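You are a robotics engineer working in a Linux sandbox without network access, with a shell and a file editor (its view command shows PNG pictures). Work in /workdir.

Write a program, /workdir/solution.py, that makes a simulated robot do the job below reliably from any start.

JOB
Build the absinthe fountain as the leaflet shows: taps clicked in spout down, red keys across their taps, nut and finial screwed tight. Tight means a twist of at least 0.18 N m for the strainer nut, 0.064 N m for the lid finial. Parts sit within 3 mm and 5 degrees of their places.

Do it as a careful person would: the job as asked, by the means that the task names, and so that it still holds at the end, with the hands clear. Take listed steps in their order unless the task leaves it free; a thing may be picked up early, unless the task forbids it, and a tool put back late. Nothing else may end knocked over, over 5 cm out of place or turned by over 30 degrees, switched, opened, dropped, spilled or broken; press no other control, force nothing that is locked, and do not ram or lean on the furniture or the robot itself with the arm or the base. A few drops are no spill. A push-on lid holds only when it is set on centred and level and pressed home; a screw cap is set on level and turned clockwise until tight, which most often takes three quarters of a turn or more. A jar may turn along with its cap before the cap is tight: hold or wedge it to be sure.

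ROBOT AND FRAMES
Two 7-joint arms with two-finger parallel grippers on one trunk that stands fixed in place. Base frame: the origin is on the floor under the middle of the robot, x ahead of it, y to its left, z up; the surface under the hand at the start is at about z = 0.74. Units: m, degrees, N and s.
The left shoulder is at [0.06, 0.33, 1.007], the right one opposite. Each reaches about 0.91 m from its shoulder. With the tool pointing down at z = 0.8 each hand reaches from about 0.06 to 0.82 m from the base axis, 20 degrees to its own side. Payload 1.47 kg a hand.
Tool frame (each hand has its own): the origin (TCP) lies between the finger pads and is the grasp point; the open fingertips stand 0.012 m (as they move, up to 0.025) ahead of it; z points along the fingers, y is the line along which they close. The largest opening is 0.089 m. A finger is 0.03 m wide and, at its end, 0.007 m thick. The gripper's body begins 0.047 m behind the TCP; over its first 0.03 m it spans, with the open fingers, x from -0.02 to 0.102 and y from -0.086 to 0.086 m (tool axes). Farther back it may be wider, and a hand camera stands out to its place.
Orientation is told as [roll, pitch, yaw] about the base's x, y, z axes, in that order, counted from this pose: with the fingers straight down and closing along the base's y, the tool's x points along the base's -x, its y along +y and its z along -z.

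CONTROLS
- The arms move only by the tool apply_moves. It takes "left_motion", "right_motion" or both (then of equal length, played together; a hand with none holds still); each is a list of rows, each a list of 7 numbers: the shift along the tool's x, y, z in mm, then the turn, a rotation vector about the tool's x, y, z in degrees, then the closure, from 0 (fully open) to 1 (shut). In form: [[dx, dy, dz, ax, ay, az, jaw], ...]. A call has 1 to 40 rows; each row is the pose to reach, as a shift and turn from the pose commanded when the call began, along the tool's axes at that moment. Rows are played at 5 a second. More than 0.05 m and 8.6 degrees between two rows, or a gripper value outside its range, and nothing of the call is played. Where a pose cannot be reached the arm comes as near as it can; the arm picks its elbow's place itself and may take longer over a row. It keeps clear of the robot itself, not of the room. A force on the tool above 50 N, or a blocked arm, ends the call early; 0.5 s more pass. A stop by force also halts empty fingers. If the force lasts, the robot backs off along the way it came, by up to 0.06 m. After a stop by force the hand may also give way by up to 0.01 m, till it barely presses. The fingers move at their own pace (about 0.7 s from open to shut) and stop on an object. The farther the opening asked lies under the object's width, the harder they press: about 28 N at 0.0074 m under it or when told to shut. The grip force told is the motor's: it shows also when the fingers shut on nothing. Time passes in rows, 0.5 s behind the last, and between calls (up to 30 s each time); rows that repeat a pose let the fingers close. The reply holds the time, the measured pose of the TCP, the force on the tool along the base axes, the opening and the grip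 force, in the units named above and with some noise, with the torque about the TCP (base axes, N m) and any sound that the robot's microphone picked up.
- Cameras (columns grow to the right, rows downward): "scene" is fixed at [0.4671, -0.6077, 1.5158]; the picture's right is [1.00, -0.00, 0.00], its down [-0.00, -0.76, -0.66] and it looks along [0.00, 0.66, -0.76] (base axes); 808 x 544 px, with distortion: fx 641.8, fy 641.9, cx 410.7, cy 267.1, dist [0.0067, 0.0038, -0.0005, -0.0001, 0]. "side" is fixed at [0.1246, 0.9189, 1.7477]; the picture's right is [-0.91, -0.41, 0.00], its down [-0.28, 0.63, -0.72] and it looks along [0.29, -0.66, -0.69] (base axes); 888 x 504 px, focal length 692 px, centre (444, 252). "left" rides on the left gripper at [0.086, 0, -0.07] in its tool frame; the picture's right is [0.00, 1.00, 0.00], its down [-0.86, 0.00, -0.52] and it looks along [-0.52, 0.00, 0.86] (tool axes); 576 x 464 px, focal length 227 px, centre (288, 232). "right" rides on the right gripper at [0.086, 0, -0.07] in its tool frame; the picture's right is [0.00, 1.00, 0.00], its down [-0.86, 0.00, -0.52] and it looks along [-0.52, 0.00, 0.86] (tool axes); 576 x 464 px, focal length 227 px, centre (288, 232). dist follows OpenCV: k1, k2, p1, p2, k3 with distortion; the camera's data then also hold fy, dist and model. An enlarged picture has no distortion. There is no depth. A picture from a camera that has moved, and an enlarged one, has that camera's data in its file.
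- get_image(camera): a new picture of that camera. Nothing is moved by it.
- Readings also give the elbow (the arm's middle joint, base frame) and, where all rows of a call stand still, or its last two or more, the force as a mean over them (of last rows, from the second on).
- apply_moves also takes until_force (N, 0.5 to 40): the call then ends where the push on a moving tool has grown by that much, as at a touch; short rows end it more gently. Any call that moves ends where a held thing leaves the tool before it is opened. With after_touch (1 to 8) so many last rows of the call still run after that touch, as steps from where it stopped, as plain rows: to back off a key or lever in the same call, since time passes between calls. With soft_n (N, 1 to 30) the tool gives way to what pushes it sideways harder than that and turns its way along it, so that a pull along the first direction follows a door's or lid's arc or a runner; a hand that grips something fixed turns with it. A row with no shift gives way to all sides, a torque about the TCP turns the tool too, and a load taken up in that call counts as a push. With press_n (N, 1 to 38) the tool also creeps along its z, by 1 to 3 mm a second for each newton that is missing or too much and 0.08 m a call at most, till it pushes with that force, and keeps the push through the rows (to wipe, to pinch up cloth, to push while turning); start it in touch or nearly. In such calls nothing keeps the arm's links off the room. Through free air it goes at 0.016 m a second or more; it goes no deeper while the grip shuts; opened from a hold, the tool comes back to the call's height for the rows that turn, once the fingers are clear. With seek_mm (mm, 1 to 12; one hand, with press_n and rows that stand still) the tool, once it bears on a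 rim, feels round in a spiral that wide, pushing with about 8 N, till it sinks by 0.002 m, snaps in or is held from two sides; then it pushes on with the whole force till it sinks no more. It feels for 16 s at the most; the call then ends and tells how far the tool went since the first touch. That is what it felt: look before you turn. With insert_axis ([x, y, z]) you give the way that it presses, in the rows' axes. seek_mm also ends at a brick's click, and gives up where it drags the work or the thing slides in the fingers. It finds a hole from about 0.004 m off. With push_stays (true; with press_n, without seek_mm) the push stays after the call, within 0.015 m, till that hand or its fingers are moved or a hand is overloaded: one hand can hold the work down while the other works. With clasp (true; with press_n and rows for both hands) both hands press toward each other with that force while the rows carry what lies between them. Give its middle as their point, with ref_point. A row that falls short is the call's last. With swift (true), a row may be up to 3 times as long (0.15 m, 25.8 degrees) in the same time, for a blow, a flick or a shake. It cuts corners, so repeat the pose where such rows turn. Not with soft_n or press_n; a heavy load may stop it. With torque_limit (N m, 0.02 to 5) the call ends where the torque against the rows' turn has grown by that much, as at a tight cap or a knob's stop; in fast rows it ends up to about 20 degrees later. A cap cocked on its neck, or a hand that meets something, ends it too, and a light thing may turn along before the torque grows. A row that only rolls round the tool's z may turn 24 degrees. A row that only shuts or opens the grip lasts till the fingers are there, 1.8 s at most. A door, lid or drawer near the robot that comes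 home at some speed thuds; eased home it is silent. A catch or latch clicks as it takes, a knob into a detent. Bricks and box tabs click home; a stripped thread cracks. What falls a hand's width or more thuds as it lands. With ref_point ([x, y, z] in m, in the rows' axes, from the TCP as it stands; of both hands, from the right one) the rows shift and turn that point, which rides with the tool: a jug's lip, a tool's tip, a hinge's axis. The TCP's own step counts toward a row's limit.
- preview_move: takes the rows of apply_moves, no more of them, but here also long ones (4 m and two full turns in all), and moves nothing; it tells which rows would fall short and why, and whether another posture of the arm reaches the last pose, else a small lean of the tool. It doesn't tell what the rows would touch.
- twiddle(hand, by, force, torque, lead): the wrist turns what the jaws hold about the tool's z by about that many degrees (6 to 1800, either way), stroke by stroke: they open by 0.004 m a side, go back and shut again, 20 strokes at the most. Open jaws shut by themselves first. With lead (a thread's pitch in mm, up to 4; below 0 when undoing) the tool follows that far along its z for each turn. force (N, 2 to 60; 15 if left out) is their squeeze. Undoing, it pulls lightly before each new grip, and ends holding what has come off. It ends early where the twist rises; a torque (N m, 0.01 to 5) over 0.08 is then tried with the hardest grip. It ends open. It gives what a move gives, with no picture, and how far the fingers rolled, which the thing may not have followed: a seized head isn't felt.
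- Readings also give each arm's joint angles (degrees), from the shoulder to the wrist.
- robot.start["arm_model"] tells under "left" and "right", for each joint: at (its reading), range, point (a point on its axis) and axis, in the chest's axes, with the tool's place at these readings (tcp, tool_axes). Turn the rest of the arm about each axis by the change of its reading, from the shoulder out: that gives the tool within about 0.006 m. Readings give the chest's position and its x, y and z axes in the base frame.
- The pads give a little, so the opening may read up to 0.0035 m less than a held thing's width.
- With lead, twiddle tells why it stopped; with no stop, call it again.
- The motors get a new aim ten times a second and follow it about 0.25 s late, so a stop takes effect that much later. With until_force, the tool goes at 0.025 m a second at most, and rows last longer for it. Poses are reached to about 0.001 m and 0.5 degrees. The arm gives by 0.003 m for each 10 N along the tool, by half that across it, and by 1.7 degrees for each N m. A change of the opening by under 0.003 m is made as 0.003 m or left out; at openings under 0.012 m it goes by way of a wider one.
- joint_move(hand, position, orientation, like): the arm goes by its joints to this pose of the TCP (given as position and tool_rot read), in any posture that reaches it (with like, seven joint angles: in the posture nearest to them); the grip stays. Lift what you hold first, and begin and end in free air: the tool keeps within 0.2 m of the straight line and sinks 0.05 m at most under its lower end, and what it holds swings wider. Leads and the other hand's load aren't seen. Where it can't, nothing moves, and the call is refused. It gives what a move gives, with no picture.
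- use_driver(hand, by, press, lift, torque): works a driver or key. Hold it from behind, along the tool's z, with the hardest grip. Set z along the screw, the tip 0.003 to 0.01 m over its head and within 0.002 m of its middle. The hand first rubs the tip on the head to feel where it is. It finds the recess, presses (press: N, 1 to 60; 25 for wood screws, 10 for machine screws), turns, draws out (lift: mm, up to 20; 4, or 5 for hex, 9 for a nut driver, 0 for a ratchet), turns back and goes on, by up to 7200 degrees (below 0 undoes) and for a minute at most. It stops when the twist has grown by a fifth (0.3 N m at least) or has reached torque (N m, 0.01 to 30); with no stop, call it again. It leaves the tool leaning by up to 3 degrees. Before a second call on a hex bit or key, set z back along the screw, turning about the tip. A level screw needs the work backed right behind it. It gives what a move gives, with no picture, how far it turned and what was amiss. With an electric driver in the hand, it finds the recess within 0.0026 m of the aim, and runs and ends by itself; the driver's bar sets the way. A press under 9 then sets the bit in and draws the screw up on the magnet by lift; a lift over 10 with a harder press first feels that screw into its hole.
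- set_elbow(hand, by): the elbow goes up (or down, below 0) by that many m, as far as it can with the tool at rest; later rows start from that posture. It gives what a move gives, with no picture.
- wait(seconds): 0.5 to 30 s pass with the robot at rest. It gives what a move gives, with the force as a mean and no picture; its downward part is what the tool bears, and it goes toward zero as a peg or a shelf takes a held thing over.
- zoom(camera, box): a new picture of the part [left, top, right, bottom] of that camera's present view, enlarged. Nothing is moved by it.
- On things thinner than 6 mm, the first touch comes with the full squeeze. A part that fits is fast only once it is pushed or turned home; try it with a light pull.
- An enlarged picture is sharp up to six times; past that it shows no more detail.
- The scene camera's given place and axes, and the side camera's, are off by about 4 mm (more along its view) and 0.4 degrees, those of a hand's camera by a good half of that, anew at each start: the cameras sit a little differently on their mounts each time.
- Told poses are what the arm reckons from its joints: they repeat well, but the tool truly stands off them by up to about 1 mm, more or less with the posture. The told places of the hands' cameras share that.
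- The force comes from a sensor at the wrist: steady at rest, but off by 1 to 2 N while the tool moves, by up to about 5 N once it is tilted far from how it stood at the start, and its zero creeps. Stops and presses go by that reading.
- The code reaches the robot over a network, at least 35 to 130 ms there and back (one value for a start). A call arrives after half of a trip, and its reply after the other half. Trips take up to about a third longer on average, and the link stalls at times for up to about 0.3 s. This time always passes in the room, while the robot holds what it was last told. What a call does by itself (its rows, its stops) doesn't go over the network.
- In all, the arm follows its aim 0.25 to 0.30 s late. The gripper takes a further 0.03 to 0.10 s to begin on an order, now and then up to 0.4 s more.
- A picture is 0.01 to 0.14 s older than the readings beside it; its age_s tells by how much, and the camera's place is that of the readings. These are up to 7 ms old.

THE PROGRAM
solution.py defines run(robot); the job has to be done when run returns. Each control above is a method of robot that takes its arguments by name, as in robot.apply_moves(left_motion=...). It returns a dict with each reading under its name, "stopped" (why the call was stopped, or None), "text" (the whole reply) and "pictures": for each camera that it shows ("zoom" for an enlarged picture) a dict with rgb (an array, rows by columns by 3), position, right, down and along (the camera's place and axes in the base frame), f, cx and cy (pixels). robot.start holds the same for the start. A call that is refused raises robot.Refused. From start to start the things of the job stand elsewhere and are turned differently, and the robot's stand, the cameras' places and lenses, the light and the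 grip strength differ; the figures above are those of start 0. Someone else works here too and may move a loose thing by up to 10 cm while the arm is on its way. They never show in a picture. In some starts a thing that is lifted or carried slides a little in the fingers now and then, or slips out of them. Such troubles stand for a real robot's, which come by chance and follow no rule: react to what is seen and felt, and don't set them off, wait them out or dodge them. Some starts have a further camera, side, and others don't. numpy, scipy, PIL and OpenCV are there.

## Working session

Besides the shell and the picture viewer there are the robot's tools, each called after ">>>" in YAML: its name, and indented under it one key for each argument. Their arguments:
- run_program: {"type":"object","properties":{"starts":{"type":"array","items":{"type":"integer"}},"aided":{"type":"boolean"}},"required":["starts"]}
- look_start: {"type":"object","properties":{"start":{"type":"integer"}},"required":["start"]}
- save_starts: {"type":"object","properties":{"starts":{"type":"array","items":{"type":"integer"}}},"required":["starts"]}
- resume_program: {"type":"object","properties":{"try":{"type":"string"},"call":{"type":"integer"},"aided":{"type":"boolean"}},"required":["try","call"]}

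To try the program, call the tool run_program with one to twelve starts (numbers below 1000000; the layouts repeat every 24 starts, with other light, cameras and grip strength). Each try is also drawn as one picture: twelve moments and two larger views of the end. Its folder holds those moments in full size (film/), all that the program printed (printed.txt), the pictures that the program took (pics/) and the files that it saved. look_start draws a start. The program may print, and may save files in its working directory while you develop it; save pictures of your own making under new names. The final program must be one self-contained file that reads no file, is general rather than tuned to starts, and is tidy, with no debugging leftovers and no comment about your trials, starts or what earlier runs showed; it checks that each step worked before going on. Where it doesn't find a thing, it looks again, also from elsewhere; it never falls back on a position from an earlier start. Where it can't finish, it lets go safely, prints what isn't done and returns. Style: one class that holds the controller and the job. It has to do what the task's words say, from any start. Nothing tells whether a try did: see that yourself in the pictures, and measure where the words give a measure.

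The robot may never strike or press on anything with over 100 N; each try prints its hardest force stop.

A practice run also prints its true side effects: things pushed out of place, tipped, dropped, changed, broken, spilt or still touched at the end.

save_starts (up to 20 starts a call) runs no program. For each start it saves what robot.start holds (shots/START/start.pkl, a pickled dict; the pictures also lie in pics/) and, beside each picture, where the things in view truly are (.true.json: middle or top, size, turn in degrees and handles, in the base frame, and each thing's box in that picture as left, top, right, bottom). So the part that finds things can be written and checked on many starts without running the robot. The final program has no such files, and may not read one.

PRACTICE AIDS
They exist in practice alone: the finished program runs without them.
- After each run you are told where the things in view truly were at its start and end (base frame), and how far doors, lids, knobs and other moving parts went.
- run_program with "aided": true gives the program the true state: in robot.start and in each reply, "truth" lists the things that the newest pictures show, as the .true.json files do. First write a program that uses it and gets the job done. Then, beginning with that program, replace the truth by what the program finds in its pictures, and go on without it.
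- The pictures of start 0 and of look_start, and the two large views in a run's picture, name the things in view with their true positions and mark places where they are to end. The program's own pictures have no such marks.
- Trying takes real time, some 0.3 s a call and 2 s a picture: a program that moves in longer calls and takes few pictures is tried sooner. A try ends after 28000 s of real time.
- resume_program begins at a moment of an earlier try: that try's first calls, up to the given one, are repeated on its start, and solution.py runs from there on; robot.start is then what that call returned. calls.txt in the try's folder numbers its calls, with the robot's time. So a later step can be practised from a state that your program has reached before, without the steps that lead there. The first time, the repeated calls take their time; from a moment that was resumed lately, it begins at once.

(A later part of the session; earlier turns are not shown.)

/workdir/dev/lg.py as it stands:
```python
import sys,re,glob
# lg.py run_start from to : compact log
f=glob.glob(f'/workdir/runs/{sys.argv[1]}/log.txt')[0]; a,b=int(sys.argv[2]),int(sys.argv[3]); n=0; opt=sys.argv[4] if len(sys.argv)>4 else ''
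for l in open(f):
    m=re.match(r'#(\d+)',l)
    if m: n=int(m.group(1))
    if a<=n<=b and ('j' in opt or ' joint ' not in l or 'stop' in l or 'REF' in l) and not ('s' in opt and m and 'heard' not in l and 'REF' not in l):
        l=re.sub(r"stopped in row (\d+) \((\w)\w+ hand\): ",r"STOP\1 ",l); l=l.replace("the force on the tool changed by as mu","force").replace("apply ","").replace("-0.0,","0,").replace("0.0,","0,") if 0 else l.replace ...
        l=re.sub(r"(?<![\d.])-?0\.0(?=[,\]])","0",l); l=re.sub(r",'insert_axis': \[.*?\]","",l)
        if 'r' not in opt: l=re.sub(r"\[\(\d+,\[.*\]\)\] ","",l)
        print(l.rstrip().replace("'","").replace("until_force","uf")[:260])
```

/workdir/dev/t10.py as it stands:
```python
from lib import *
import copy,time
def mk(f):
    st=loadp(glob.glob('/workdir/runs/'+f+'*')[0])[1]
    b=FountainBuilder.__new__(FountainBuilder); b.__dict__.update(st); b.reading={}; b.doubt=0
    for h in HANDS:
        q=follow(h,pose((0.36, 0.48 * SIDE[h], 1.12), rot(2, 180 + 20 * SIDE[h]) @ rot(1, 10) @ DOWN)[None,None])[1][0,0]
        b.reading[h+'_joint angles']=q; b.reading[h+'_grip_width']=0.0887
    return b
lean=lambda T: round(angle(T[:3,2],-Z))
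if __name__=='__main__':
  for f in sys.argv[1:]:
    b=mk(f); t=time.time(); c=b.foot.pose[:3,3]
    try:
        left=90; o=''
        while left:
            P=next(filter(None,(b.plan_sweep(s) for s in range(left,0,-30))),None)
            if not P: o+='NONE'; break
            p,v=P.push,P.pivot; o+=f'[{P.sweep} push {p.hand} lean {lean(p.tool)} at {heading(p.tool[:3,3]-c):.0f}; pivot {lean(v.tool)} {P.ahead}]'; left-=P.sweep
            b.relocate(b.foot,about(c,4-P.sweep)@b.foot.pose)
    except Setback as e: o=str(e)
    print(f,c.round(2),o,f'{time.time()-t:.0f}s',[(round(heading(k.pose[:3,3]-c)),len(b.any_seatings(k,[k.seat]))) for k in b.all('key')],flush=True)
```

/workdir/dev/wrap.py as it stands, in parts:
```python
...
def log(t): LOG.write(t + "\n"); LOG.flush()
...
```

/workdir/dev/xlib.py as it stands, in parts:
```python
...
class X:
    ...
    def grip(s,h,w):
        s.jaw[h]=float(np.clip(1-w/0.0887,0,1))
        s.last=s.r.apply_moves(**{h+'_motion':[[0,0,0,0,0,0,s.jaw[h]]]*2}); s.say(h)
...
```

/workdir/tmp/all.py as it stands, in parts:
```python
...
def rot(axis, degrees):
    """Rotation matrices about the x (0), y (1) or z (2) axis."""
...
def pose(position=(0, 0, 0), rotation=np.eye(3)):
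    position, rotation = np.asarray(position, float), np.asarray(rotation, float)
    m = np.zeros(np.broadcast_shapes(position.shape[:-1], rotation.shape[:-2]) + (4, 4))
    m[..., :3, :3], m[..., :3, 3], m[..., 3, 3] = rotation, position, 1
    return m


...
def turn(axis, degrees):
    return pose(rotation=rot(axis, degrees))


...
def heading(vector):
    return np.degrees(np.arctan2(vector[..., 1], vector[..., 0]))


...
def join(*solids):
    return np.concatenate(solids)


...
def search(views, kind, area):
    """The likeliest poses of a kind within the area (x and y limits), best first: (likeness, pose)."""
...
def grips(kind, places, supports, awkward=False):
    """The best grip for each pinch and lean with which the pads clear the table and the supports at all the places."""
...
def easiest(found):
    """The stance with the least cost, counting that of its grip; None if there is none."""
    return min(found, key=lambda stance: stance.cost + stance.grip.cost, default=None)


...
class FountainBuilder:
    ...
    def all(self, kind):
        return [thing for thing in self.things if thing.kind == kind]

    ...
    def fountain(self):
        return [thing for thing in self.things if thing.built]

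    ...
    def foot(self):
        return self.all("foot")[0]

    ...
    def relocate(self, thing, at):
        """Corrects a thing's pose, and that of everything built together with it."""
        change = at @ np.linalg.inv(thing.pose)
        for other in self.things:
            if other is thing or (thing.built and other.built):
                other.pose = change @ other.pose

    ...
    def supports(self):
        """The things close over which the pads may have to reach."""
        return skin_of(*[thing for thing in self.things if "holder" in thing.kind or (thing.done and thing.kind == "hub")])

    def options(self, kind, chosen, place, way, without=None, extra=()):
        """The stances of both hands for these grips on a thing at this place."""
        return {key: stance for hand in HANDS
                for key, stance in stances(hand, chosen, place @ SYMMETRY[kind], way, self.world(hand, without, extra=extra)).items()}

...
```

```bash
cd /workdir; for s in 35 37 26; do echo "--- $s"; grep "^X\|== turning\|SETBACK" runs/058_start$s/log.txt | awk '/turning/{f++} f' | cut -c1-150 | head -22; done
```

```text
--- 35
== turning left lean 10 arc 70..-50 cost 5.0
X #1041 pre-turn_tight hub 177.0 [0.687, 0.086] keys [1, 0, -3, 0] | foot -93 sleeve 129 bowl 10 nut 173
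X #1117 turn_tight hub 177.0 [0.687, 0.086] keys [1, 0, -3, 0] | foot -93 sleeve 129 bowl 9 nut -179
X #1129 approve hub 177.0 [0.687, 0.086] keys [1, 0, -3, 0] | foot -93 sleeve 129 bowl 9 nut -179
X #1172 pre-feed hub 177.0 [0.687, 0.086] keys [1, 0, -3, 0] | foot -93 sleeve 129 bowl 9 nut -179 lid 56
X #1173 feed hub 177.0 [0.687, 0.086] keys [1, 0, -3, 0] | foot -93 sleeve 129 bowl 9 nut -179 lid 56
X #1180 approve hub 177.0 [0.687, 0.086] keys [1, 0, -3, 0] | foot -93 sleeve 129 bowl 9 nut -179 lid 56
X #1251 pre-feed hub 177.0 [0.687, 0.086] keys [1, 0, -3, 0] | foot -93 sleeve 129 bowl 9 nut -179 lid 56 finial -116
X #1252 feed hub 177.0 [0.687, 0.086] keys [1, 0, -3, 0] | foot -93 sleeve 129 bowl 9 nut -179 lid 56 finial -116
X #1257 start_thread hub 177.0 [0.687, 0.086] keys [1, 0, -3, 0] | foot -93 sleeve 129 bowl 9 nut -179 lid 56 finial -116
== turning right lean 50 arc 60..-30 cost 9.1
X #1284 pre-turn_tight hub 177.0 [0.687, 0.086] keys [1, 0, -3, 0] | foot -93 sleeve 129 bowl 9 nut -179 lid 56 finial -116
== #1403 2675s SETBACK the finial doesn't get tight
== turning right lean 50 arc 50..-40 cost 9.3
X #1474 pre-turn_tight hub 171.0 [0.688, 0.086] keys [1, -25, -3, 1] | foot -94 sleeve 126 bowl -1 nut -107 lid -49 finial -89
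X #1504 turn_tight hub 171.0 [0.688, 0.086] keys [1, -25, -3, 1] | foot -94 sleeve 126 bowl -10 nut -107 lid -64 finial 124
X #1518 approve hub 172.0 [0.688, 0.086] keys [0, -26, -4, 0] | foot -94 sleeve 126 bowl -9 nut -107 lid -62 finial 127
X #1542 approve hub 173.0 [0.688, 0.086] keys [1, -26, -4, 0] | foot -94 sleeve 126 bowl -8 nut -107 lid -61 finial 128
X #1555 pre-feed hub 173.0 [0.688, 0.086] keys [0, -26, -1, 0] | foot -94 sleeve 126 bowl -9 nut -107 lid -61 finial 128
X #1556 feed hub 173.0 [0.688, 0.086] keys [0, -26, -1, 0] | foot -94 sleeve 126 bowl -8 nut -107 lid -61 finial 128
X #1558 set_right hub 173.0 [0.688, 0.086] keys [0, -26, -1, 0] | foot -94 sleeve 126 bowl -8 nut -107 lid -61 finial 128
X #1568 approve hub 173.0 [0.688, 0.086] keys [0, -26, -1, 0] | sleeve 126 bowl -8 nut -107 lid -61 finial 128
--- 37
== turning right lean 0 arc 60..-60 cost 4.4
X #960 pre-turn_tight hub 0.0 [0.62, -0.06] keys [-1, -1, 3, -1] | foot -90 sleeve -113 bowl -81 nut -60
X #1036 turn_tight hub 0.0 [0.62, -0.06] keys [-1, -1, 3, -1] | foot -90 sleeve -113 bowl -82 nut -54
X #1045 approve hub 0.0 [0.62, -0.06] keys [-1, -1, 3, -2] | sleeve -113 bowl -82 nut -54
X #1088 pre-feed hub 0.0 [0.62, -0.06] keys [-1, -1, 3, -2] | foot -90 sleeve -113 bowl -82 nut -54 lid 155
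X #1089 feed hub 0.0 [0.62, -0.06] keys [-1, -1, 3, -2] | foot -90 sleeve -113 bowl -82 nut -54 lid 155
X #1098 approve hub 0.0 [0.62, -0.06] keys [-1, -1, 3, -2] | foot -90 sleeve -113 bowl -82 nut -54 lid 155
X #1133 pre-feed hub 0.0 [0.62, -0.06] keys [-1, -1, 3, -2] | foot -90 sleeve -113 bowl -82 nut -54 lid 155 finial -143
X #1134 feed hub 0.0 [0.62, -0.06] keys [-1, -1, 3, -2] | foot -90 sleeve -113 bowl -82 nut -54 lid 155 finial -143
X #1138 start_thread hub 0.0 [0.62, -0.06] keys [-1, -1, 3, -2] | foot -90 sleeve -113 bowl -82 nut -54 lid 155 finial -143
== turning right lean 10 arc 40..-80 cost 6.3
X #1168 pre-turn_tight hub 0.0 [0.62, -0.06] keys [18, -3, 13, -8] | foot -90 sleeve -113 bowl -82 nut -27 lid 152 finial -153
== #1266 2470s SETBACK the finial doesn't get tight
== turning right lean 10 arc 50..-70 cost 6.7
X #1339 pre-turn_tight hub -3.0 [0.62, -0.061] keys [22, -3, 14, -9] | foot -90 sleeve -114 bowl -117 nut 26 lid -96 finial -41
X #1344 turn_tight hub -4.0 [0.62, -0.061] keys [22, -3, 14, -9] | foot -90 sleeve -114 bowl -120 nut 26 lid -99 finial -44
X #1358 approve hub -3.0 [0.62, -0.061] keys [21, -3, 14, -9] | sleeve -114 bowl -120 nut 26 lid -98 finial -43
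X #1381 approve hub -3.0 [0.62, -0.061] keys [21, -3, 14, -9] | foot -90 sleeve -114 bowl -118 nut 26 lid -97 finial -42
X #1395 pre-feed hub -3.0 [0.62, -0.061] keys [21, -3, 14, 0] | foot -90 sleeve -114 bowl -118 nut 26 lid -97 finial -42
X #1396 feed hub -3.0 [0.62, -0.061] keys [22, -3, 14, 0] | foot -90 sleeve -114 bowl -118 nut 26 lid -96 finial -41
X #1398 set_right hub -3.0 [0.62, -0.061] keys [22, -3, 14, 0] | foot -90 sleeve -114 bowl -118 nut 26 lid -96 finial -41
X #1407 approve hub -3.0 [0.62, -0.061] keys [22, -3, 14, 0] | foot -90 sleeve -114 bowl -118 nut 26 lid -96 finial -41
--- 26
== turning right lean 10 arc 50..-70 cost 4.6
X #967 pre-turn_tight hub -180.0 [0.67, -0.059] keys [0, 1, 1, 0] | foot -90 sleeve 10 bowl -140 nut 0
X #1043 turn_tight hub -180.0 [0.67, -0.059] keys [0, 1, 1, 0] | foot -90 sleeve 10 bowl -140 nut -3
X #1051 approve hub -180.0 [0.67, -0.059] keys [0, 1, 1, 0] | foot -90 sleeve 10 bowl -141 nut -3
X #1091 pre-feed hub -180.0 [0.67, -0.059] keys [-1, 1, 1, 0] | foot -90 sleeve 10 bowl -141 nut -1 lid -134
X #1092 feed hub -180.0 [0.67, -0.059] keys [-1, 1, 1, 0] | foot -90 sleeve 10 bowl -141 nut -1 lid -134
X #1099 approve hub -180.0 [0.67, -0.059] keys [-1, 1, 1, 0] | foot -90 sleeve 10 bowl -141 nut -1 lid -134
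X #1167 pre-feed hub -180.0 [0.67, -0.059] keys [-1, 1, 1, 0] | foot -90 sleeve 10 bowl -141 nut -1 lid -134 finial 172
X #1168 feed hub -180.0 [0.67, -0.059] keys [-1, 1, 1, 0] | foot -90 sleeve 10 bowl -141 nut -1 lid -134 finial 172
X #1172 start_thread hub -180.0 [0.67, -0.059] keys [-1, 1, 1, 0] | foot -90 sleeve 10 bowl -141 nut -1 lid -134 finial 172
== turning right lean 10 arc 40..-50 cost 8.1
X #1205 pre-turn_tight hub -180.0 [0.67, -0.059] keys [-1, 1, 1, 0] | foot -90 sleeve 10 bowl -141 nut -1 lid -134 finial 172
X #1258 turn_tight hub -180.0 [0.67, -0.06] keys [2, 2, 0, 1] | foot -90 sleeve 10 bowl -141 nut 27 lid -139 finial 168
X #1269 approve hub -180.0 [0.67, -0.06] keys [2, 2, 0, 1] | foot -90 sleeve 10 bowl -140 nut 27 lid -138 finial 168
X #1292 approve hub -180.0 [0.67, -0.06] keys [2, 2, 0, 1] | foot -90 sleeve 10 bowl -140 nut 27 lid -138 finial 168
X #1307 approve hub -180.0 [0.67, -0.06] keys [2, 2, 0, 1] | foot -90 sleeve 10 bowl -140 nut 27 lid -138 finial 168
X #1323 approve hub -180.0 [0.67, -0.06] keys [2, 2, 0, 1] | foot -90 sleeve 10 bowl -140 nut 27 lid -138 finial 168
X #1337 approve hub -180.0 [0.67, -0.06] keys [2, 2, 0, 1] | foot -90 sleeve 10 bowl -140 nut 27 lid -138 finial 168
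X #1341 pre-sweep_round hub -180.0 [0.67, -0.06] keys [2, 2, 0, 1] | sleeve 10 bowl -140 nut 27 lid -138 finial 168
X #1361 sweep_round hub 143.0 [0.644, -0.065] keys [9, 12, 2, 14] | foot -125 sleeve -26 bowl -176 nut 32 lid -176 finial 131
X #1365 pre-sweep_round hub 143.0 [0.644, -0.065] keys [9, 12, 2, 14] | sleeve -26 bowl -176 nut 32 lid -176 finial 131
X #1389 sweep_round hub 112.0 [0.617, -0.049] keys [11, 22, 12, 11] | foot -163 sleeve -64 bowl 154 nut -6 lid 155 finial 102
```

View /workdir/runs/058_start54/film.png

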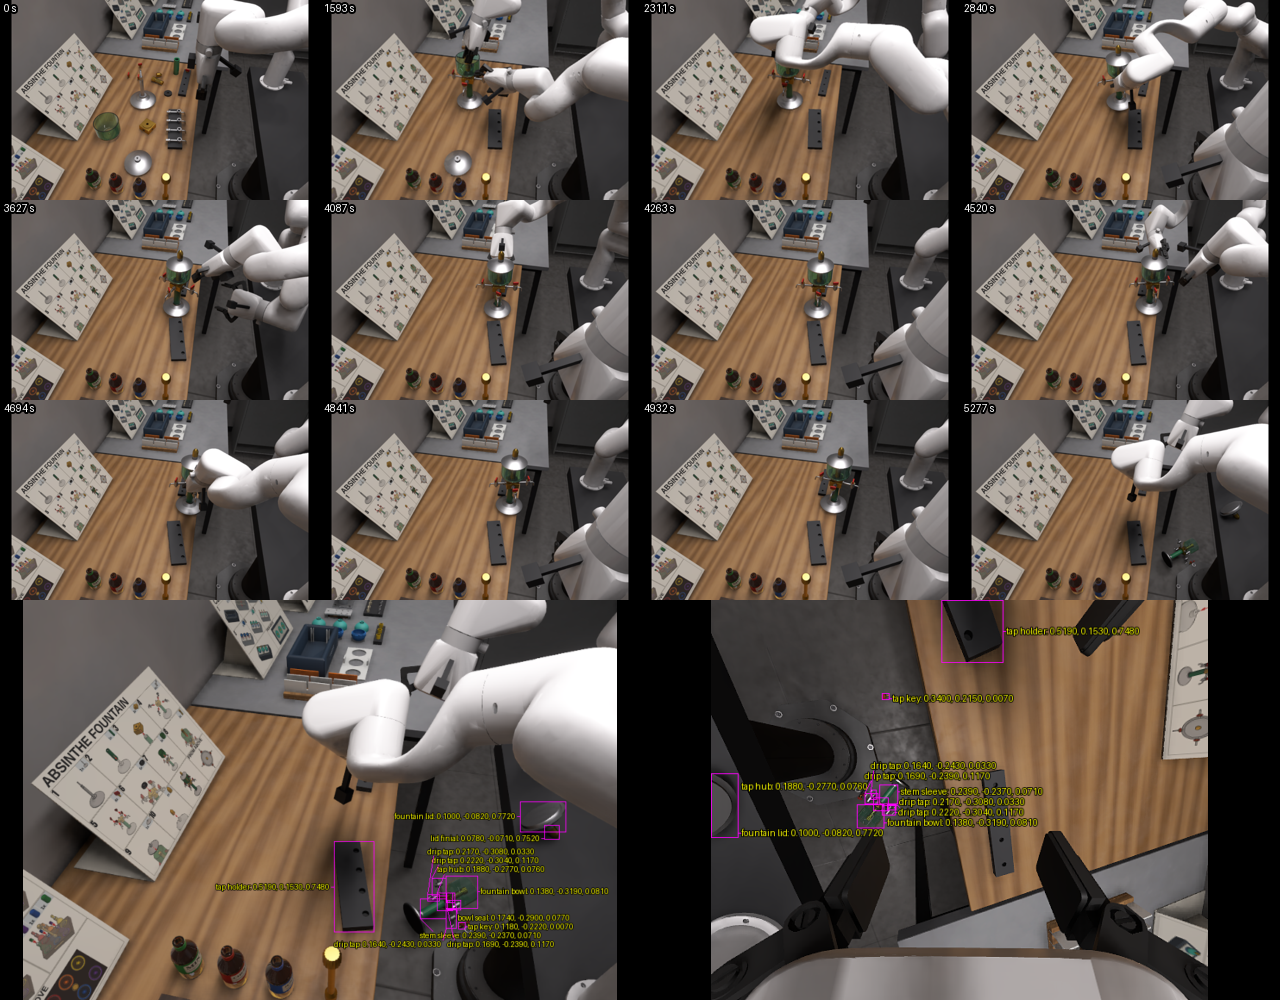

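```bash
cd /workdir && cat > tmp/ny.py <<'EOF'
import re,glob,sys
for d in sorted(glob.glob('runs/'+sys.argv[1]+'*_start*')):
    last=None; o=[]; on=False
    for l in open(d+'/log.txt'):
        if 'nut is tight' in l: on=True
        if 'pre-sweep' in l: break
        if on and l.startswith('X'):
            m=re.search(r'#(\d+) (\S+) hub (\S+) .*keys (\[.*?\]).* nut (-?\d+)',l)
            if not m or m[3]=='nan': continue
            n=(int(m[5])-float(m[3])+180)%360-180; k=m[4].replace(' ','')
            if last is None or abs(n-last)>2: o.append(f"#{m[1]} {m[2]} nut{n:+.0f} {k}"); last=n
    print(d[5:],' | '.join(o))
EOF
python3 tmp/ny.py 057; python3 tmp/ny.py 058; python3 dev/lg.py 058_start37 1138 1180 | grep -v "^   m" | sed 's/the torque grew.*//; s/{torque_limit: 0.0768}/TL/; s/{swift: True}/SW/' | cut -c1-150
```

```text
057_start13 #1008 turn_tight nut-55 [-3,-2,0,-2]
057_start28 #994 turn_tight nut-84 [1,1,1,0]
057_start30 #1099 turn_tight nut-167 [1,1,0,0]
057_start31 #988 turn_tight nut-140 [1,0,1,0]
057_start36 #1094 turn_tight nut-135 [1,-1,0,0]
058_start26 #1043 turn_tight nut+177 [0,1,1,0] | #1258 turn_tight nut-153 [2,2,0,1]
058_start35 #1117 turn_tight nut+4 [1,0,-3,0] | #1474 pre-turn_tight nut+82 [1,-25,-3,1]
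058_start37 #1036 turn_tight nut-54 [-1,-1,3,-1] | #1168 pre-turn_tight nut-27 [18,-3,13,-8] | #1339 pre-turn_tight nut+29 [22,-3,14,-9]
058_start54 #1053 turn_tight nut-85 [-1,0,0,-2]
058_start60 #1018 turn_tight nut-81 [1,0,2,0]
#1138 2209.3 {press_n: 4} r p=[603.0,-65.2,1054.8] r=[6.0,-80.1,8.6] F=[0.6,-0.3,3.9] M=[0.05,0.06,0.11] w=22.8
X #1138 start_thread hub 0.0 [0.62, -0.06] keys [-1, -1, 3, -2] | foot -90 sleeve -113 bowl -82 nut -54 lid 155 finial -143
#1139 2210.6  r p=[603.1,-65.2,1053.1] r=[3.9,-79.8,10.7] F=[1.1,-0.4,0.7] M=[-0.01,0.11,0.1] w=37.2
#1140 2212.8  r p=[545.6,-80.5,1062.8] r=[4.0,-79.8,10.6] F=[1.2,-0.2,0.7] M=[-0.01,0.12,0.08] w=37.2
== step finial at call 1140 clock 2212.8 real 3164 cpu 712
== turning right lean 10 arc 40..-80 cost 6.3
#1147 2226.3  r p=[360.1,-480.3,1120.4] r=[-0.1,10.0,160.1] F=[0.9,-0.4,0.9] M=[0.07,0.15,0.01] w=50.0
   inspect finial [ 0.1 -0.   3.2] [ 0.  -0.3 -0.3]
#1156 2244.4  l p=[551.3,39.9,1093.6] r=[-72.3,3.6,59.6] F=[0.8,-0.4,-1.1] M=[-0.05,-0.11,-0.04] w=50.3
#1160 2250.9  l p=[563.4,40.2,1069.0] r=[60.0,-0.2,-150.0] F=[0.8,-0.5,-0.9] M=[-0.06,-0.02,-0.07] w=0.0
#1161 2254.2 {uf: 5} l p=[588.7,-5.9,1038.1] r=[59.8,0.1,-150.0] F=[1.0,-0.4,-1.1] M=[-0.07,-0.02,-0.08] w=0.0
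#1162 2256.7 {uf: 3} l p=[588.3,-5.7,1027.2] r=[59.8,0.2,-150.0] F=[0.4,-0.1,-0.7] M=[-0.05,-0.03,-0.06] w=0.0 STOP10 forcec
#1163 2258.3 {press_n: 8,push_stays: True} l p=[588.7,-5.7,1027.0] r=[60.5,0.5,-149.9] F=[-1.5,2.8,8.1] M=[-0.17,-0.04,-0.09] w=0.0
#1164 2259.9  r p=[611.9,-69.9,1119.9] r=[-0.1,10.1,-135.4] F=[0.6,0,1.2] M=[-0.02,0.11,0.01] w=50.0
#1165 2261.0  r p=[612.0,-69.9,1119.6] r=[-0.1,10.1,-135.4] F=[0.8,-0.2,1.0] M=[0,0.13,0.02] w=37.2 STOP2 the force on the tool passed its limit a
#1166 2263.6 {uf: 6} r p=[617.4,-64.4,1073.1] r=[-0.1,10.1,-135.3] F=[0.6,-0.2,1.4] M=[0,0.12,0.02] w=37.2
#1167 2265.0 {uf: 6} r p=[618.1,-63.3,1065.6] r=[-0.1,10.1,-135.4] F=[0.7,0,1.3] M=[-0.02,0.14,0.02] w=37.2
#1168 2266.2  r p=[618.5,-64.0,1065.9] r=[0,10.2,-135.4] F=[2.2,-2.0,1.7] M=[-0.02,0.12,0] w=22.4
X #1168 pre-turn_tight hub 0.0 [0.62, -0.06] keys [18, -3, 13, -8] | foot -90 sleeve -113 bowl -82 nut -27 lid 152 finial -153
#1169 2267.5  r p=[618.4,-63.5,1065.5] r=[0,10.2,-135.4] F=[0.7,-0.6,0.9] M=[0.07,0.13,0.03] w=37.2
#1170 2268.5 SW r p=[619.9,-63.6,1065.5] r=[0.3,10.0,-95.0] F=[0.6,-0.1,1.0] M=[0,0.11,0.02] w=37.2
#1171 2269.9  r p=[620.3,-64.3,1065.5] r=[0.3,10.0,-95.2] F=[1.9,-0.5,1.1] M=[-0.01,0.14,0.01] w=22.4
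#1172 2273.5 TL r p=[619.0,-60.4,1065.1] r=[0.1,10.1,144.6] F=[1.3,-0.1,0.9] M=[0.06,0.16,-0.01] w=22.4
   twist -0.012 from 0
#1173 2274.7  r p=[619.0,-60.4,1065.1] r=[0.1,10.1,144.6] F=[0.7,-0.4,0.8] M=[0.07,0.12,0.01] w=36.4
#1174 2276.7 SW r p=[620.9,-64.7,1065.3] r=[-0.1,10.1,-95.2] F=[1.3,-0.4,0.9] M=[0.01,0.18,0.03] w=36.4
#1175 2277.9  r p=[620.7,-64.5,1066.1] r=[0,10.0,-95.2] F=[1.2,-0.4,3.2] M=[0.01,0.12,0.03] w=22.8
#1176 2281.5 TL r p=[619.0,-60.9,1066.0] r=[-0.2,10.3,144.2] F=[2.6,-1.6,3.6] M=[0.08,0.19,0.01] w=22.8
   twist 0.011 from 120
#1177 2282.8  r p=[618.7,-59.8,1065.3] r=[-0.2,9.8,144.7] F=[0.6,-0.5,1.0] M=[0.1,0.11,0.01] w=37.2
#1178 2284.7 SW r p=[620.2,-64.1,1065.5] r=[0.2,10.0,-95.1] F=[0.9,-0.2,0.8] M=[0.01,0.13,0.02] w=37.2
#1179 2286.1  r p=[620.7,-64.3,1065.3] r=[0.1,10.0,-95.2] F=[1.9,-0.2,1.0] M=[0,0.16,0.03] w=22.8
#1180 2289.8 TL r p=[619.9,-60.6,1065.2] r=[0.2,10.4,144.5] F=[1.8,-3.1,1.2] M=[0,0.07,0.02] w=22.8
   twist 0.022 from 240
```

```bash
cd /workdir && F='s/the torque grew.*//; s/{torque_limit: 0.0768}/TL/; s/{swift: True}/SW/'; python3 dev/lg.py 058_start26 1198 1262 | grep -v "^   m" | grep -v " w=3[67]" | sed "$F" | cut -c1-130; grep -n "heard" runs/058_start{26,35,37}/log.txt | grep -v snap | awk '{print $1,$2,$(NF-2),$(NF-1),$NF}' | cut -c1-120 | head -20
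```

```text
#1198 2198.1 {uf: 5} l p=[636.9,-2.4,1037.7] r=[59.9,0.3,-150.0] F=[0.2,-1.9,1.2] M=[0.29,0.09,0.14] w=0.0
#1199 2200.7 {uf: 3} l p=[637.2,-2.7,1026.5] r=[59.9,0.3,-150.0] F=[-0.1,-1.6,2.0] M=[0.31,0.12,0.13] w=0.0 STOP10 forcec
#1200 2202.3 {press_n: 8,push_stays: True} l p=[637.8,-2.7,1026.2] r=[60.4,0.4,-150.0] F=[-1.0,-0.9,8.6] M=[0.25,0.11,0.11] w=0.0
#1201 2203.1  r p=[658.7,-66.5,1120.2] r=[-0.1,10.1,-149.8] F=[1.8,1.5,0.8] M=[-0.2,0.29,0] w=50.0
#1205 2210.2  r p=[667.6,-61.5,1065.0] r=[0,10.1,-149.9] F=[2.7,-0.7,0.9] M=[-0.25,0.26,0] w=22.8
X #1205 pre-turn_tight hub -180.0 [0.67, -0.059] keys [-1, 1, 1, 0] | foot -90 sleeve 10 bowl -141 nut -1 lid -134 finial 172
#1208 2213.8  r p=[668.8,-62.4,1065.1] r=[0,10.2,-109.9] F=[3.5,-0.2,0.7] M=[-0.24,0.26,0.01] w=22.4
#1209 2216.7 TL r p=[667.6,-60.0,1064.8] r=[-0.1,10.2,160.2] F=[4.3,-1.1,0.7] M=[-0.25,0.29,-0.03] w=22.4
   twist -0.025 from 0
#1212 2220.7  r p=[669.3,-62.2,1064.3] r=[0,10.2,-109.9] F=[4.1,1.4,0.7] M=[-0.25,0.25,0.02] w=22.4
#1213 2223.9 TL r p=[668.2,-60.6,1064.4] r=[0.1,10.2,160.1] F=[3.7,-1.3,1.0] M=[-0.25,0.27,-0.05] w=22.4
   twist -0.044 from 90
#1216 2228.3  r p=[669.3,-62.1,1064.6] r=[0,10.2,-109.7] F=[2.1,1.0,0.8] M=[-0.24,0.23,0.04] w=22.4
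#1217 2231.2 TL r p=[668.5,-61.4,1064.7] r=[0.2,10.3,159.8] F=[4.3,-1.9,1.0] M=[-0.27,0.21,-0.03] w=22.4
   twist -0.021 from 180
#1220 2235.6  r p=[669.4,-62.6,1064.9] r=[-0.1,10.1,-109.8] F=[1.8,1.5,0.8] M=[-0.21,0.28,0.04] w=22.4
#1221 2238.6 TL r p=[669.2,-62.3,1064.8] r=[-0.1,10.1,159.7] F=[2.6,-1.8,3.3] M=[-0.21,0.29,-0.04] w=22.4
   twist -0.033 from 270
#1224 2243.7  r p=[669.6,-63.2,1063.9] r=[-0.1,10.2,-109.7] F=[1.2,1.8,0.6] M=[-0.21,0.26,0.04] w=22.4
#1225 2246.5 TL r p=[669.0,-61.8,1063.9] r=[0,10.2,160.0] F=[2.4,-1.9,0.8] M=[-0.3,0.26,-0.03] w=22.4
   twist -0.025 from 360
#1228 2250.7  r p=[670.0,-63.9,1064.3] r=[0.2,10.1,-110.0] F=[1.1,1.5,0.5] M=[-0.22,0.26,0.04] w=22.4
#1229 2253.5 TL r p=[668.7,-62.0,1064.2] r=[0.1,10.2,159.8] F=[4.0,-1.3,1.0] M=[-0.24,0.24,-0.04] w=22.4
   twist -0.036 from 450
#1232 2257.7  r p=[670.3,-63.9,1064.4] r=[0.2,10.0,-109.7] F=[3.1,1.2,2.1] M=[-0.2,0.23,0.03] w=22.4
#1233 2260.5 TL r p=[669.3,-62.2,1064.3] r=[0.1,10.1,160.0] F=[2.8,-0.4,2.0] M=[-0.3,0.33,-0.08] w=22.4
   twist -0.079 from 540
#1236 2264.8  r p=[670.2,-65.1,1063.7] r=[0.1,10.2,-110.0] F=[1.3,1.8,0.6] M=[-0.2,0.28,0.03] w=22.4
#1237 2267.8 TL r p=[669.1,-62.3,1063.7] r=[0,10.2,159.9] F=[2.8,-0.9,0.8] M=[-0.3,0.24,-0.06] w=22.4
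   twist -0.058 from 630
#1240 2272.2  r p=[670.3,-65.2,1063.9] r=[-0.1,10.1,-109.7] F=[1.5,1.4,0.6] M=[-0.2,0.26,0.03] w=22.4
#1241 2275.4 TL r p=[669.1,-61.7,1063.6] r=[0,10.2,160.3] F=[2.4,0.1,0.8] M=[-0.21,0.27,-0.05] w=22.4
   twist -0.053 from 720
#1244 2279.5  r p=[670.5,-64.9,1064.0] r=[-0.1,10.2,-109.5] F=[1.1,1.4,0.9] M=[-0.22,0.24,0.04] w=22.4
#1245 2282.3 TL r p=[668.9,-62.6,1063.7] r=[-0.1,10.2,160.0] F=[3.1,0,0.9] M=[-0.23,0.3,-0.06] w=22.4
   twist -0.061 from 810
#1248 2286.5  r p=[670.3,-65.3,1063.3] r=[-0.1,10.2,-110.0] F=[1.2,1.6,0.6] M=[-0.2,0.25,0.04] w=22.4
#1249 2289.3 TL r p=[669.2,-62.4,1063.2] r=[0,10.1,160.2] F=[1.9,0.6,1.0] M=[-0.22,0.3,-0.05] w=22.4
   twist -0.053 from 900
#1252 2293.7  r p=[670.4,-65.6,1063.1] r=[-0.1,10.1,-110.0] F=[1.5,1.3,0.6] M=[-0.18,0.28,0.04] w=22.4
#1253 2296.6 TL r p=[668.7,-63.0,1063.1] r=[0,10.0,169.3] F=[2.2,1.4,0.7] M=[-0.16,0.27,-0.12] w=22.4 STOP11 
   twist -0.125 from 990
#1254 2297.4 SW r p=[669.1,-62.6,1063.1] r=[0,9.9,161.7] F=[0,0.1,0.8] M=[-0.19,0.32,0.04] w=22.4
   twist 0.040 from 1071
#1257 2301.6  r p=[670.8,-65.6,1063.6] r=[-0.1,10.2,-109.5] F=[0.9,1.5,0.6] M=[-0.19,0.26,0.04] w=22.4
#1258 2302.3 SW r p=[670.0,-65.7,1063.4] r=[-0.2,10.2,-117.2] F=[1.0,1.6,0.8] M=[-0.23,0.25,0.19] w=22.4
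   twist 0.189 from 1079
== #1258 2302s the finial is tight at 0.16 N m
X #1258 turn_tight hub -180.0 [0.67, -0.06] keys [2, 2, 0, 1] | foot -90 sleeve 10 bowl -141 nut 27 lid -139 finial 168
#1261 2307.1  l p=[637.8,-2.0,1023.4] r=[60.3,0.4,-149.9] F=[-1.1,0.7,7.2] M=[0.26,0.11,0.11] w=0.0
#1262 2309.3  l p=[611.2,41.5,1048.8] r=[59.9,0.3,-150.0] F=[0.1,-2.4,1.6] M=[0.37,0.11,0.17] w=0.0
```

```bash
cd /workdir/dev && cat > t13.py <<'EOF'
from t10 import *
b=mk('057_start36/s1282'); b.things=b.fountain(); b.clutter=np.array([[2.,0,1]])
z=b.foot.pose[2,3]
for x in map(float,sys.argv[1].split(',')):
  for y in (-0.06,0.02,0.09):
    o=[]
    for yaw in (0,20,28,36,45):
        b.relocate(b.foot,pose((x,y,z),rot(2,yaw*(1 if y>0 else -1))))
        r=[]
        for k in b.all('key'):
            a=heading(k.pose[:3,3]-b.foot.pose[:3,3])
            if abs(a)>80: continue
            c=[]
            for off in (-20,0,20):
                at=k.pose@turn(2,off)
                s=easiest(b.options('key',grips('key',[at],b.supports()),at,[k.pose@np.linalg.inv(at)],k).values())
                c.append(f'{s.cost+s.grip.cost:.0f}' if s else '-')
            r.append(f"{a:.0f}:{'/'.join(c)}")
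        o.append(' '.join(r))
    print(x,y,' | '.join(o),flush=True)
EOF
(timeout 560 python3 t13.py 0.58,0.62 > ../tmp/o1.txt 2>&1 &) ; timeout 560 python3 t13.py 0.65,0.68 > ../tmp/o2.txt 2>&1; sleep 5; cat ../tmp/o1.txt ../tmp/o2.txt
```

```text
0.58 -0.06 -0:-/-/- | 70:2/2/2 -20:-/-/- | 62:-/2/2 -28:-/-/- | 54:-/2/2 -36:-/-/- | 45:-/-/- -45:2/2/-
0.58 0.02 -0:-/-/- | -70:2/2/2 20:-/-/- | -62:2/2/3 28:-/-/- | -54:2/2/- 36:-/-/- | -45:3/-/- 45:-/3/2
0.58 0.09 -0:-/-/- | -70:2/2/3 20:-/-/- | -62:2/2/- 28:-/-/- | -54:2/-/- 36:-/-/3 | -45:-/-/- 45:-/2/2
0.62 -0.06 -0:-/-/- | 70:-/2/2 -20:-/-/- | 62:-/-/2 -28:-/-/- | 54:-/-/- -36:-/-/- | 45:-/-/- -45:-/-/-
0.65 -0.06 -0:-/-/- | 70:-/3/2 -20:-/-/- | 62:-/-/- -28:-/-/- | 54:-/-/- -36:-/-/- | 45:-/-/- -45:-/-/-
0.65 0.02 0:-/-/- | -70:2/2/- 20:-/-/- | -62:-/-/- 28:-/-/- | -54:-/-/- 36:-/-/- | -45:-/-/- 45:-/-/-
0.65 0.09 -0:-/-/- | -70:3/-/- 20:-/-/- | -62:-/-/- 28:-/-/- | -54:-/-/- 36:-/-/- | -45:-/-/- 45:-/-/-
0.68 -0.06 0:-/-/- | 70:-/-/- -20:-/-/- | 62:-/-/- -28:-/-/- | 54:-/-/- -36:-/-/- | 45:-/-/- -45:-/-/-
0.68 0.02 -0:-/-/- | -70:-/-/- 20:-/-/- | -62:-/-/- 28:-/-/- | -54:-/-/- 36:-/-/- | -45:-/-/- 45:-/-/-
0.68 0.09 -0:-/-/- | -70:-/-/- 20:-/-/- | -62:-/-/- 28:-/-/- | -54:-/-/- 36:-/-/- | -45:-/-/- 45:-/-/-
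```

```bash
cd /workdir && grep -n " 221[0-4]\.. s" runs/058_start37/calls.txt; ls runs/058_start37/s1*; sed -n 1,3p runs/058_start37/calls.txt; grep -n "#1165 " runs/058_start37/log.txt | cut -c1-400; python3 dev/lg.py 058_start35 1284 1403 | grep -v "^   m" | grep -v " w=3[67]" | sed 's/the torque grew.*//; s/{torque_limit: 0.0768}/TL/; s/{swift: True}/SW/' | cut -c1-125 | grep -v twist | awk 'NR<26 || /STOP. the force|press|STOP.. the force/'
```

```text
1166:1166 2210.6 s apply_moves
1167:1167 2212.8 s apply_moves
1168:1168 2214.4 s joint_move
runs/058_start37/s1052_lid.pkl
runs/058_start37/s1098_finial.pkl
runs/058_start37/s1140_finial.pkl
runs/058_start37/s1270_finial.pkl
runs/058_start37/s1308_finial.pkl
runs/058_start37/s1368_key.pkl
runs/058_start37/s1407_key.pkl
runs/058_start37/s1448_key.pkl
runs/058_start37/s1465_key.pkl
runs/058_start37/s1499_key.pkl
runs/058_start37/s1585_key.pkl
runs/058_start37/s1622_key.pkl
runs/058_start37/s1663_key.pkl
runs/058_start37/s1701_key.pkl
runs/058_start37/s1774_key.pkl
runs/058_start37/s1869_key.pkl
runs/058_start37/s1882_key.pkl
runs/058_start37/s1922_key.pkl
runs/058_start37/s1960_key.pkl
runs/058_start37/s1976_key.pkl
1 1.7 s joint_move
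2 3.4 s joint_move
3 5.0 s joint_move
1129:#1165 2261.0 apply [(2,[0.0,0.0,0.0,-0.0,0.0,0.0,0.6])]  r p=[612.0,-69.9,1119.6] r=[-0.1,10.1,-135.4] F=[0.8,-0.2,1.0] M=[0.0,0.13,0.02] w=37.2 stopped in row 2 (left hand): the force on the tool passed its limit a 
#1284 2497.4  r p=[677.9,80.3,1065.4] r=[0.2,50.1,-152.6] F=[0.9,0.4,-0.3] M=[0.01,-0.06,0] w=22.8
X #1284 pre-turn_tight hub 177.0 [0.687, 0.086] keys [1, 0, -3, 0] | foot -93 sleeve 129 bowl 9 nut -179 lid 56 finial -116
#1287 2503.1  r p=[688.0,73.6,1064.1] r=[0.2,49.6,-92.7] F=[0.2,-1.2,-0.7] M=[-0.01,0.11,0.13] w=22.8
#1288 2505.9 TL r p=[676.2,85.8,1064.0] r=[0.3,49.8,177.4] F=[1.2,-1.5,-1.2] M=[-0.15,-0.12,-0.06] w=22.8
#1291 2510.7  r p=[687.5,74.0,1064.7] r=[0,50.0,-92.8] F=[1.1,-0.1,-0.8] M=[0.08,0.07,0.1] w=22.8
#1292 2511.6 SW r p=[686.0,74.1,1064.5] r=[0,50.1,-100.6] F=[0.8,0.2,-0.5] M=[0.05,0.04,0.05] w=22.8
#1295 2515.1  r p=[687.6,73.9,1064.7] r=[0.2,49.9,-92.6] F=[0.3,0,-0.8] M=[0.1,0.08,0.11] w=22.3
#1296 2518.0 TL r p=[677.0,84.7,1064.4] r=[0.1,50.2,177.0] F=[2.1,-1.5,-1.0] M=[-0.13,-0.11,-0.06] w=22.3
#1299 2522.4  r p=[687.8,74.1,1064.5] r=[0.2,50.0,-92.5] F=[0.5,-0.1,-0.5] M=[0.09,0.06,0.07] w=22.3
#1300 2525.3 TL r p=[677.5,84.4,1064.2] r=[0.1,50.3,177.1] F=[2.7,-1.2,-1.3] M=[-0.14,-0.15,-0.08] w=22.3
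#1303 2530.0  r p=[687.8,73.5,1063.6] r=[0.5,49.9,-92.6] F=[0.3,0.4,-0.8] M=[0.07,0.07,0.07] w=22.3
#1304 2531.4 TL r p=[683.6,74.3,1063.7] r=[0.6,50.0,-113.2] F=[2.2,-1.6,-0.7] M=[-0.13,0.08,0] w=22.3 STOP4 
#1305 2532.3 SW r p=[682.8,74.4,1063.6] r=[0.3,50.0,-121.1] F=[1.0,0.4,-0.6] M=[0.06,0.02,0.04] w=22.3
#1308 2536.1  r p=[688.5,73.4,1063.9] r=[-0.2,49.9,-92.6] F=[-0.5,0.6,-0.8] M=[0.08,0.06,0.12] w=22.3
#1309 2539.0 TL r p=[678.3,81.3,1064.1] r=[-0.2,50.1,-170.7] F=[1.3,0.1,-1.1] M=[0.03,-0.09,-0.09] w=22.3 STOP11 
#1310 2540.2 {uf: 5} l p=[671.9,155.0,1018.0] r=[59.5,-0.5,-164.2] F=[-0.9,1.1,0.3] M=[-0.02,0.01,0.03] w=0.0 STOP3 forcech
#1311 2541.6 {uf: 3} l p=[672.3,155.9,1018.0] r=[59.5,-0.2,-164.4] F=[-0.6,0.7,-0.1] M=[0.05,0.05,0.01] w=0.0 STOP4 forcech
#1312 2543.3 {press_n: 8,push_stays: True} l p=[672.4,157.4,1008.4] r=[60.0,-0.3,-164.7] F=[-0.8,3.1,1.9] M=[0.08,0.04,0.03] 
#1313 2544.1 SW r p=[676.5,84.4,1063.9] r=[-0.4,49.8,-178.8] F=[1.1,0.4,-1.0] M=[-0.06,-0.08,-0.08] w=22.3
#1316 2549.0  r p=[688.0,72.8,1064.2] r=[-0.5,50.2,-93.2] F=[1.4,0.1,1.1] M=[0.06,0.08,0.08] w=22.3
#1317 2550.5 TL r p=[683.1,73.8,1064.5] r=[-0.5,50.2,-116.2] F=[0.5,-0.7,-0.5] M=[0.03,-0.06,0.05] w=22.3 STOP5 
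#1318 2552.0 {uf: 5} l p=[671.6,156.8,999.7] r=[60.0,0,-164.6] F=[-1.1,3.4,2.1] M=[0.05,0.02,0.03] w=0.0 STOP4 forcech
#1319 2553.1 {uf: 3} l p=[671.8,156.7,999.6] r=[60.0,-0.1,-164.7] F=[-3.3,3.9,2.2] M=[0.05,0.03,0.02] w=0.0 STOP2 forcech
#1320 2554.8 {press_n: 8,push_stays: True} l p=[672.9,157.1,993.4] r=[60.1,0,-164.5] F=[-1.8,4.8,3.4] M=[0.07,0.02,0.06] w=0.
#1321 2556.6 SW r p=[682.0,75.4,1064.0] r=[0.5,50.2,-123.3] F=[-1.0,-1.8,2.2] M=[0.1,0.06,0.05] w=22.3
#1324 2561.4 {press_n: 8,push_stays: True} l p=[672.2,157.0,977.1] r=[59.8,-0.3,-164.3] F=[-1.1,2.1,1.5] M=[0.05,-0.01,0.08] 
#1331 2571.5 {press_n: 8,push_stays: True} l p=[672.4,157.0,969.9] r=[60.0,0,-164.4] F=[-3.3,5.2,3.6] M=[0.06,0.06,-0.04] w=0
#1335 2577.2 {press_n: 8,push_stays: True} l p=[672.3,156.6,953.5] r=[59.7,-0.2,-164.5] F=[-0.9,4.1,2.7] M=[0.05,0.01,0.07] w
#1342 2588.2 {press_n: 8,push_stays: True} l p=[671.8,152.9,933.0] r=[59.7,-0.1,-164.6] F=[-0.5,-0.1,0.3] M=[0.06,0.02,0.05] 
#1371 2627.9 {press_n: 8,push_stays: True} l p=[672.1,151.8,934.0] r=[60.2,-0.3,-164.7] F=[-0.2,-0.1,0.1] M=[0.04,0.03,0.02] 
#1378 2640.1 {press_n: 8,push_stays: True} l p=[673.4,150.5,927.6] r=[60.1,0.4,-165.0] F=[-2.1,-0.1,6.9] M=[0.1,-0.04,0.03] w
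#1391 2658.2 {press_n: 8,push_stays: True} l p=[672.5,151.2,918.7] r=[59.9,-0.1,-164.9] F=[-0.3,0.1,0.2] M=[0.04,0.03,0.03] w
#1395 2664.3 {press_n: 8,push_stays: True} l p=[672.5,150.0,918.9] r=[60.1,-0.4,-164.8] F=[-0.3,0.1,0.2] M=[0.05,0.04,0.02] w
#1402 2674.3 {press_n: 8,push_stays: True} l p=[671.9,150.1,918.4] r=[60.1,-0.2,-164.7] F=[-0.3,-0.1,0.4] M=[0.08,0.04,0.03] 
```

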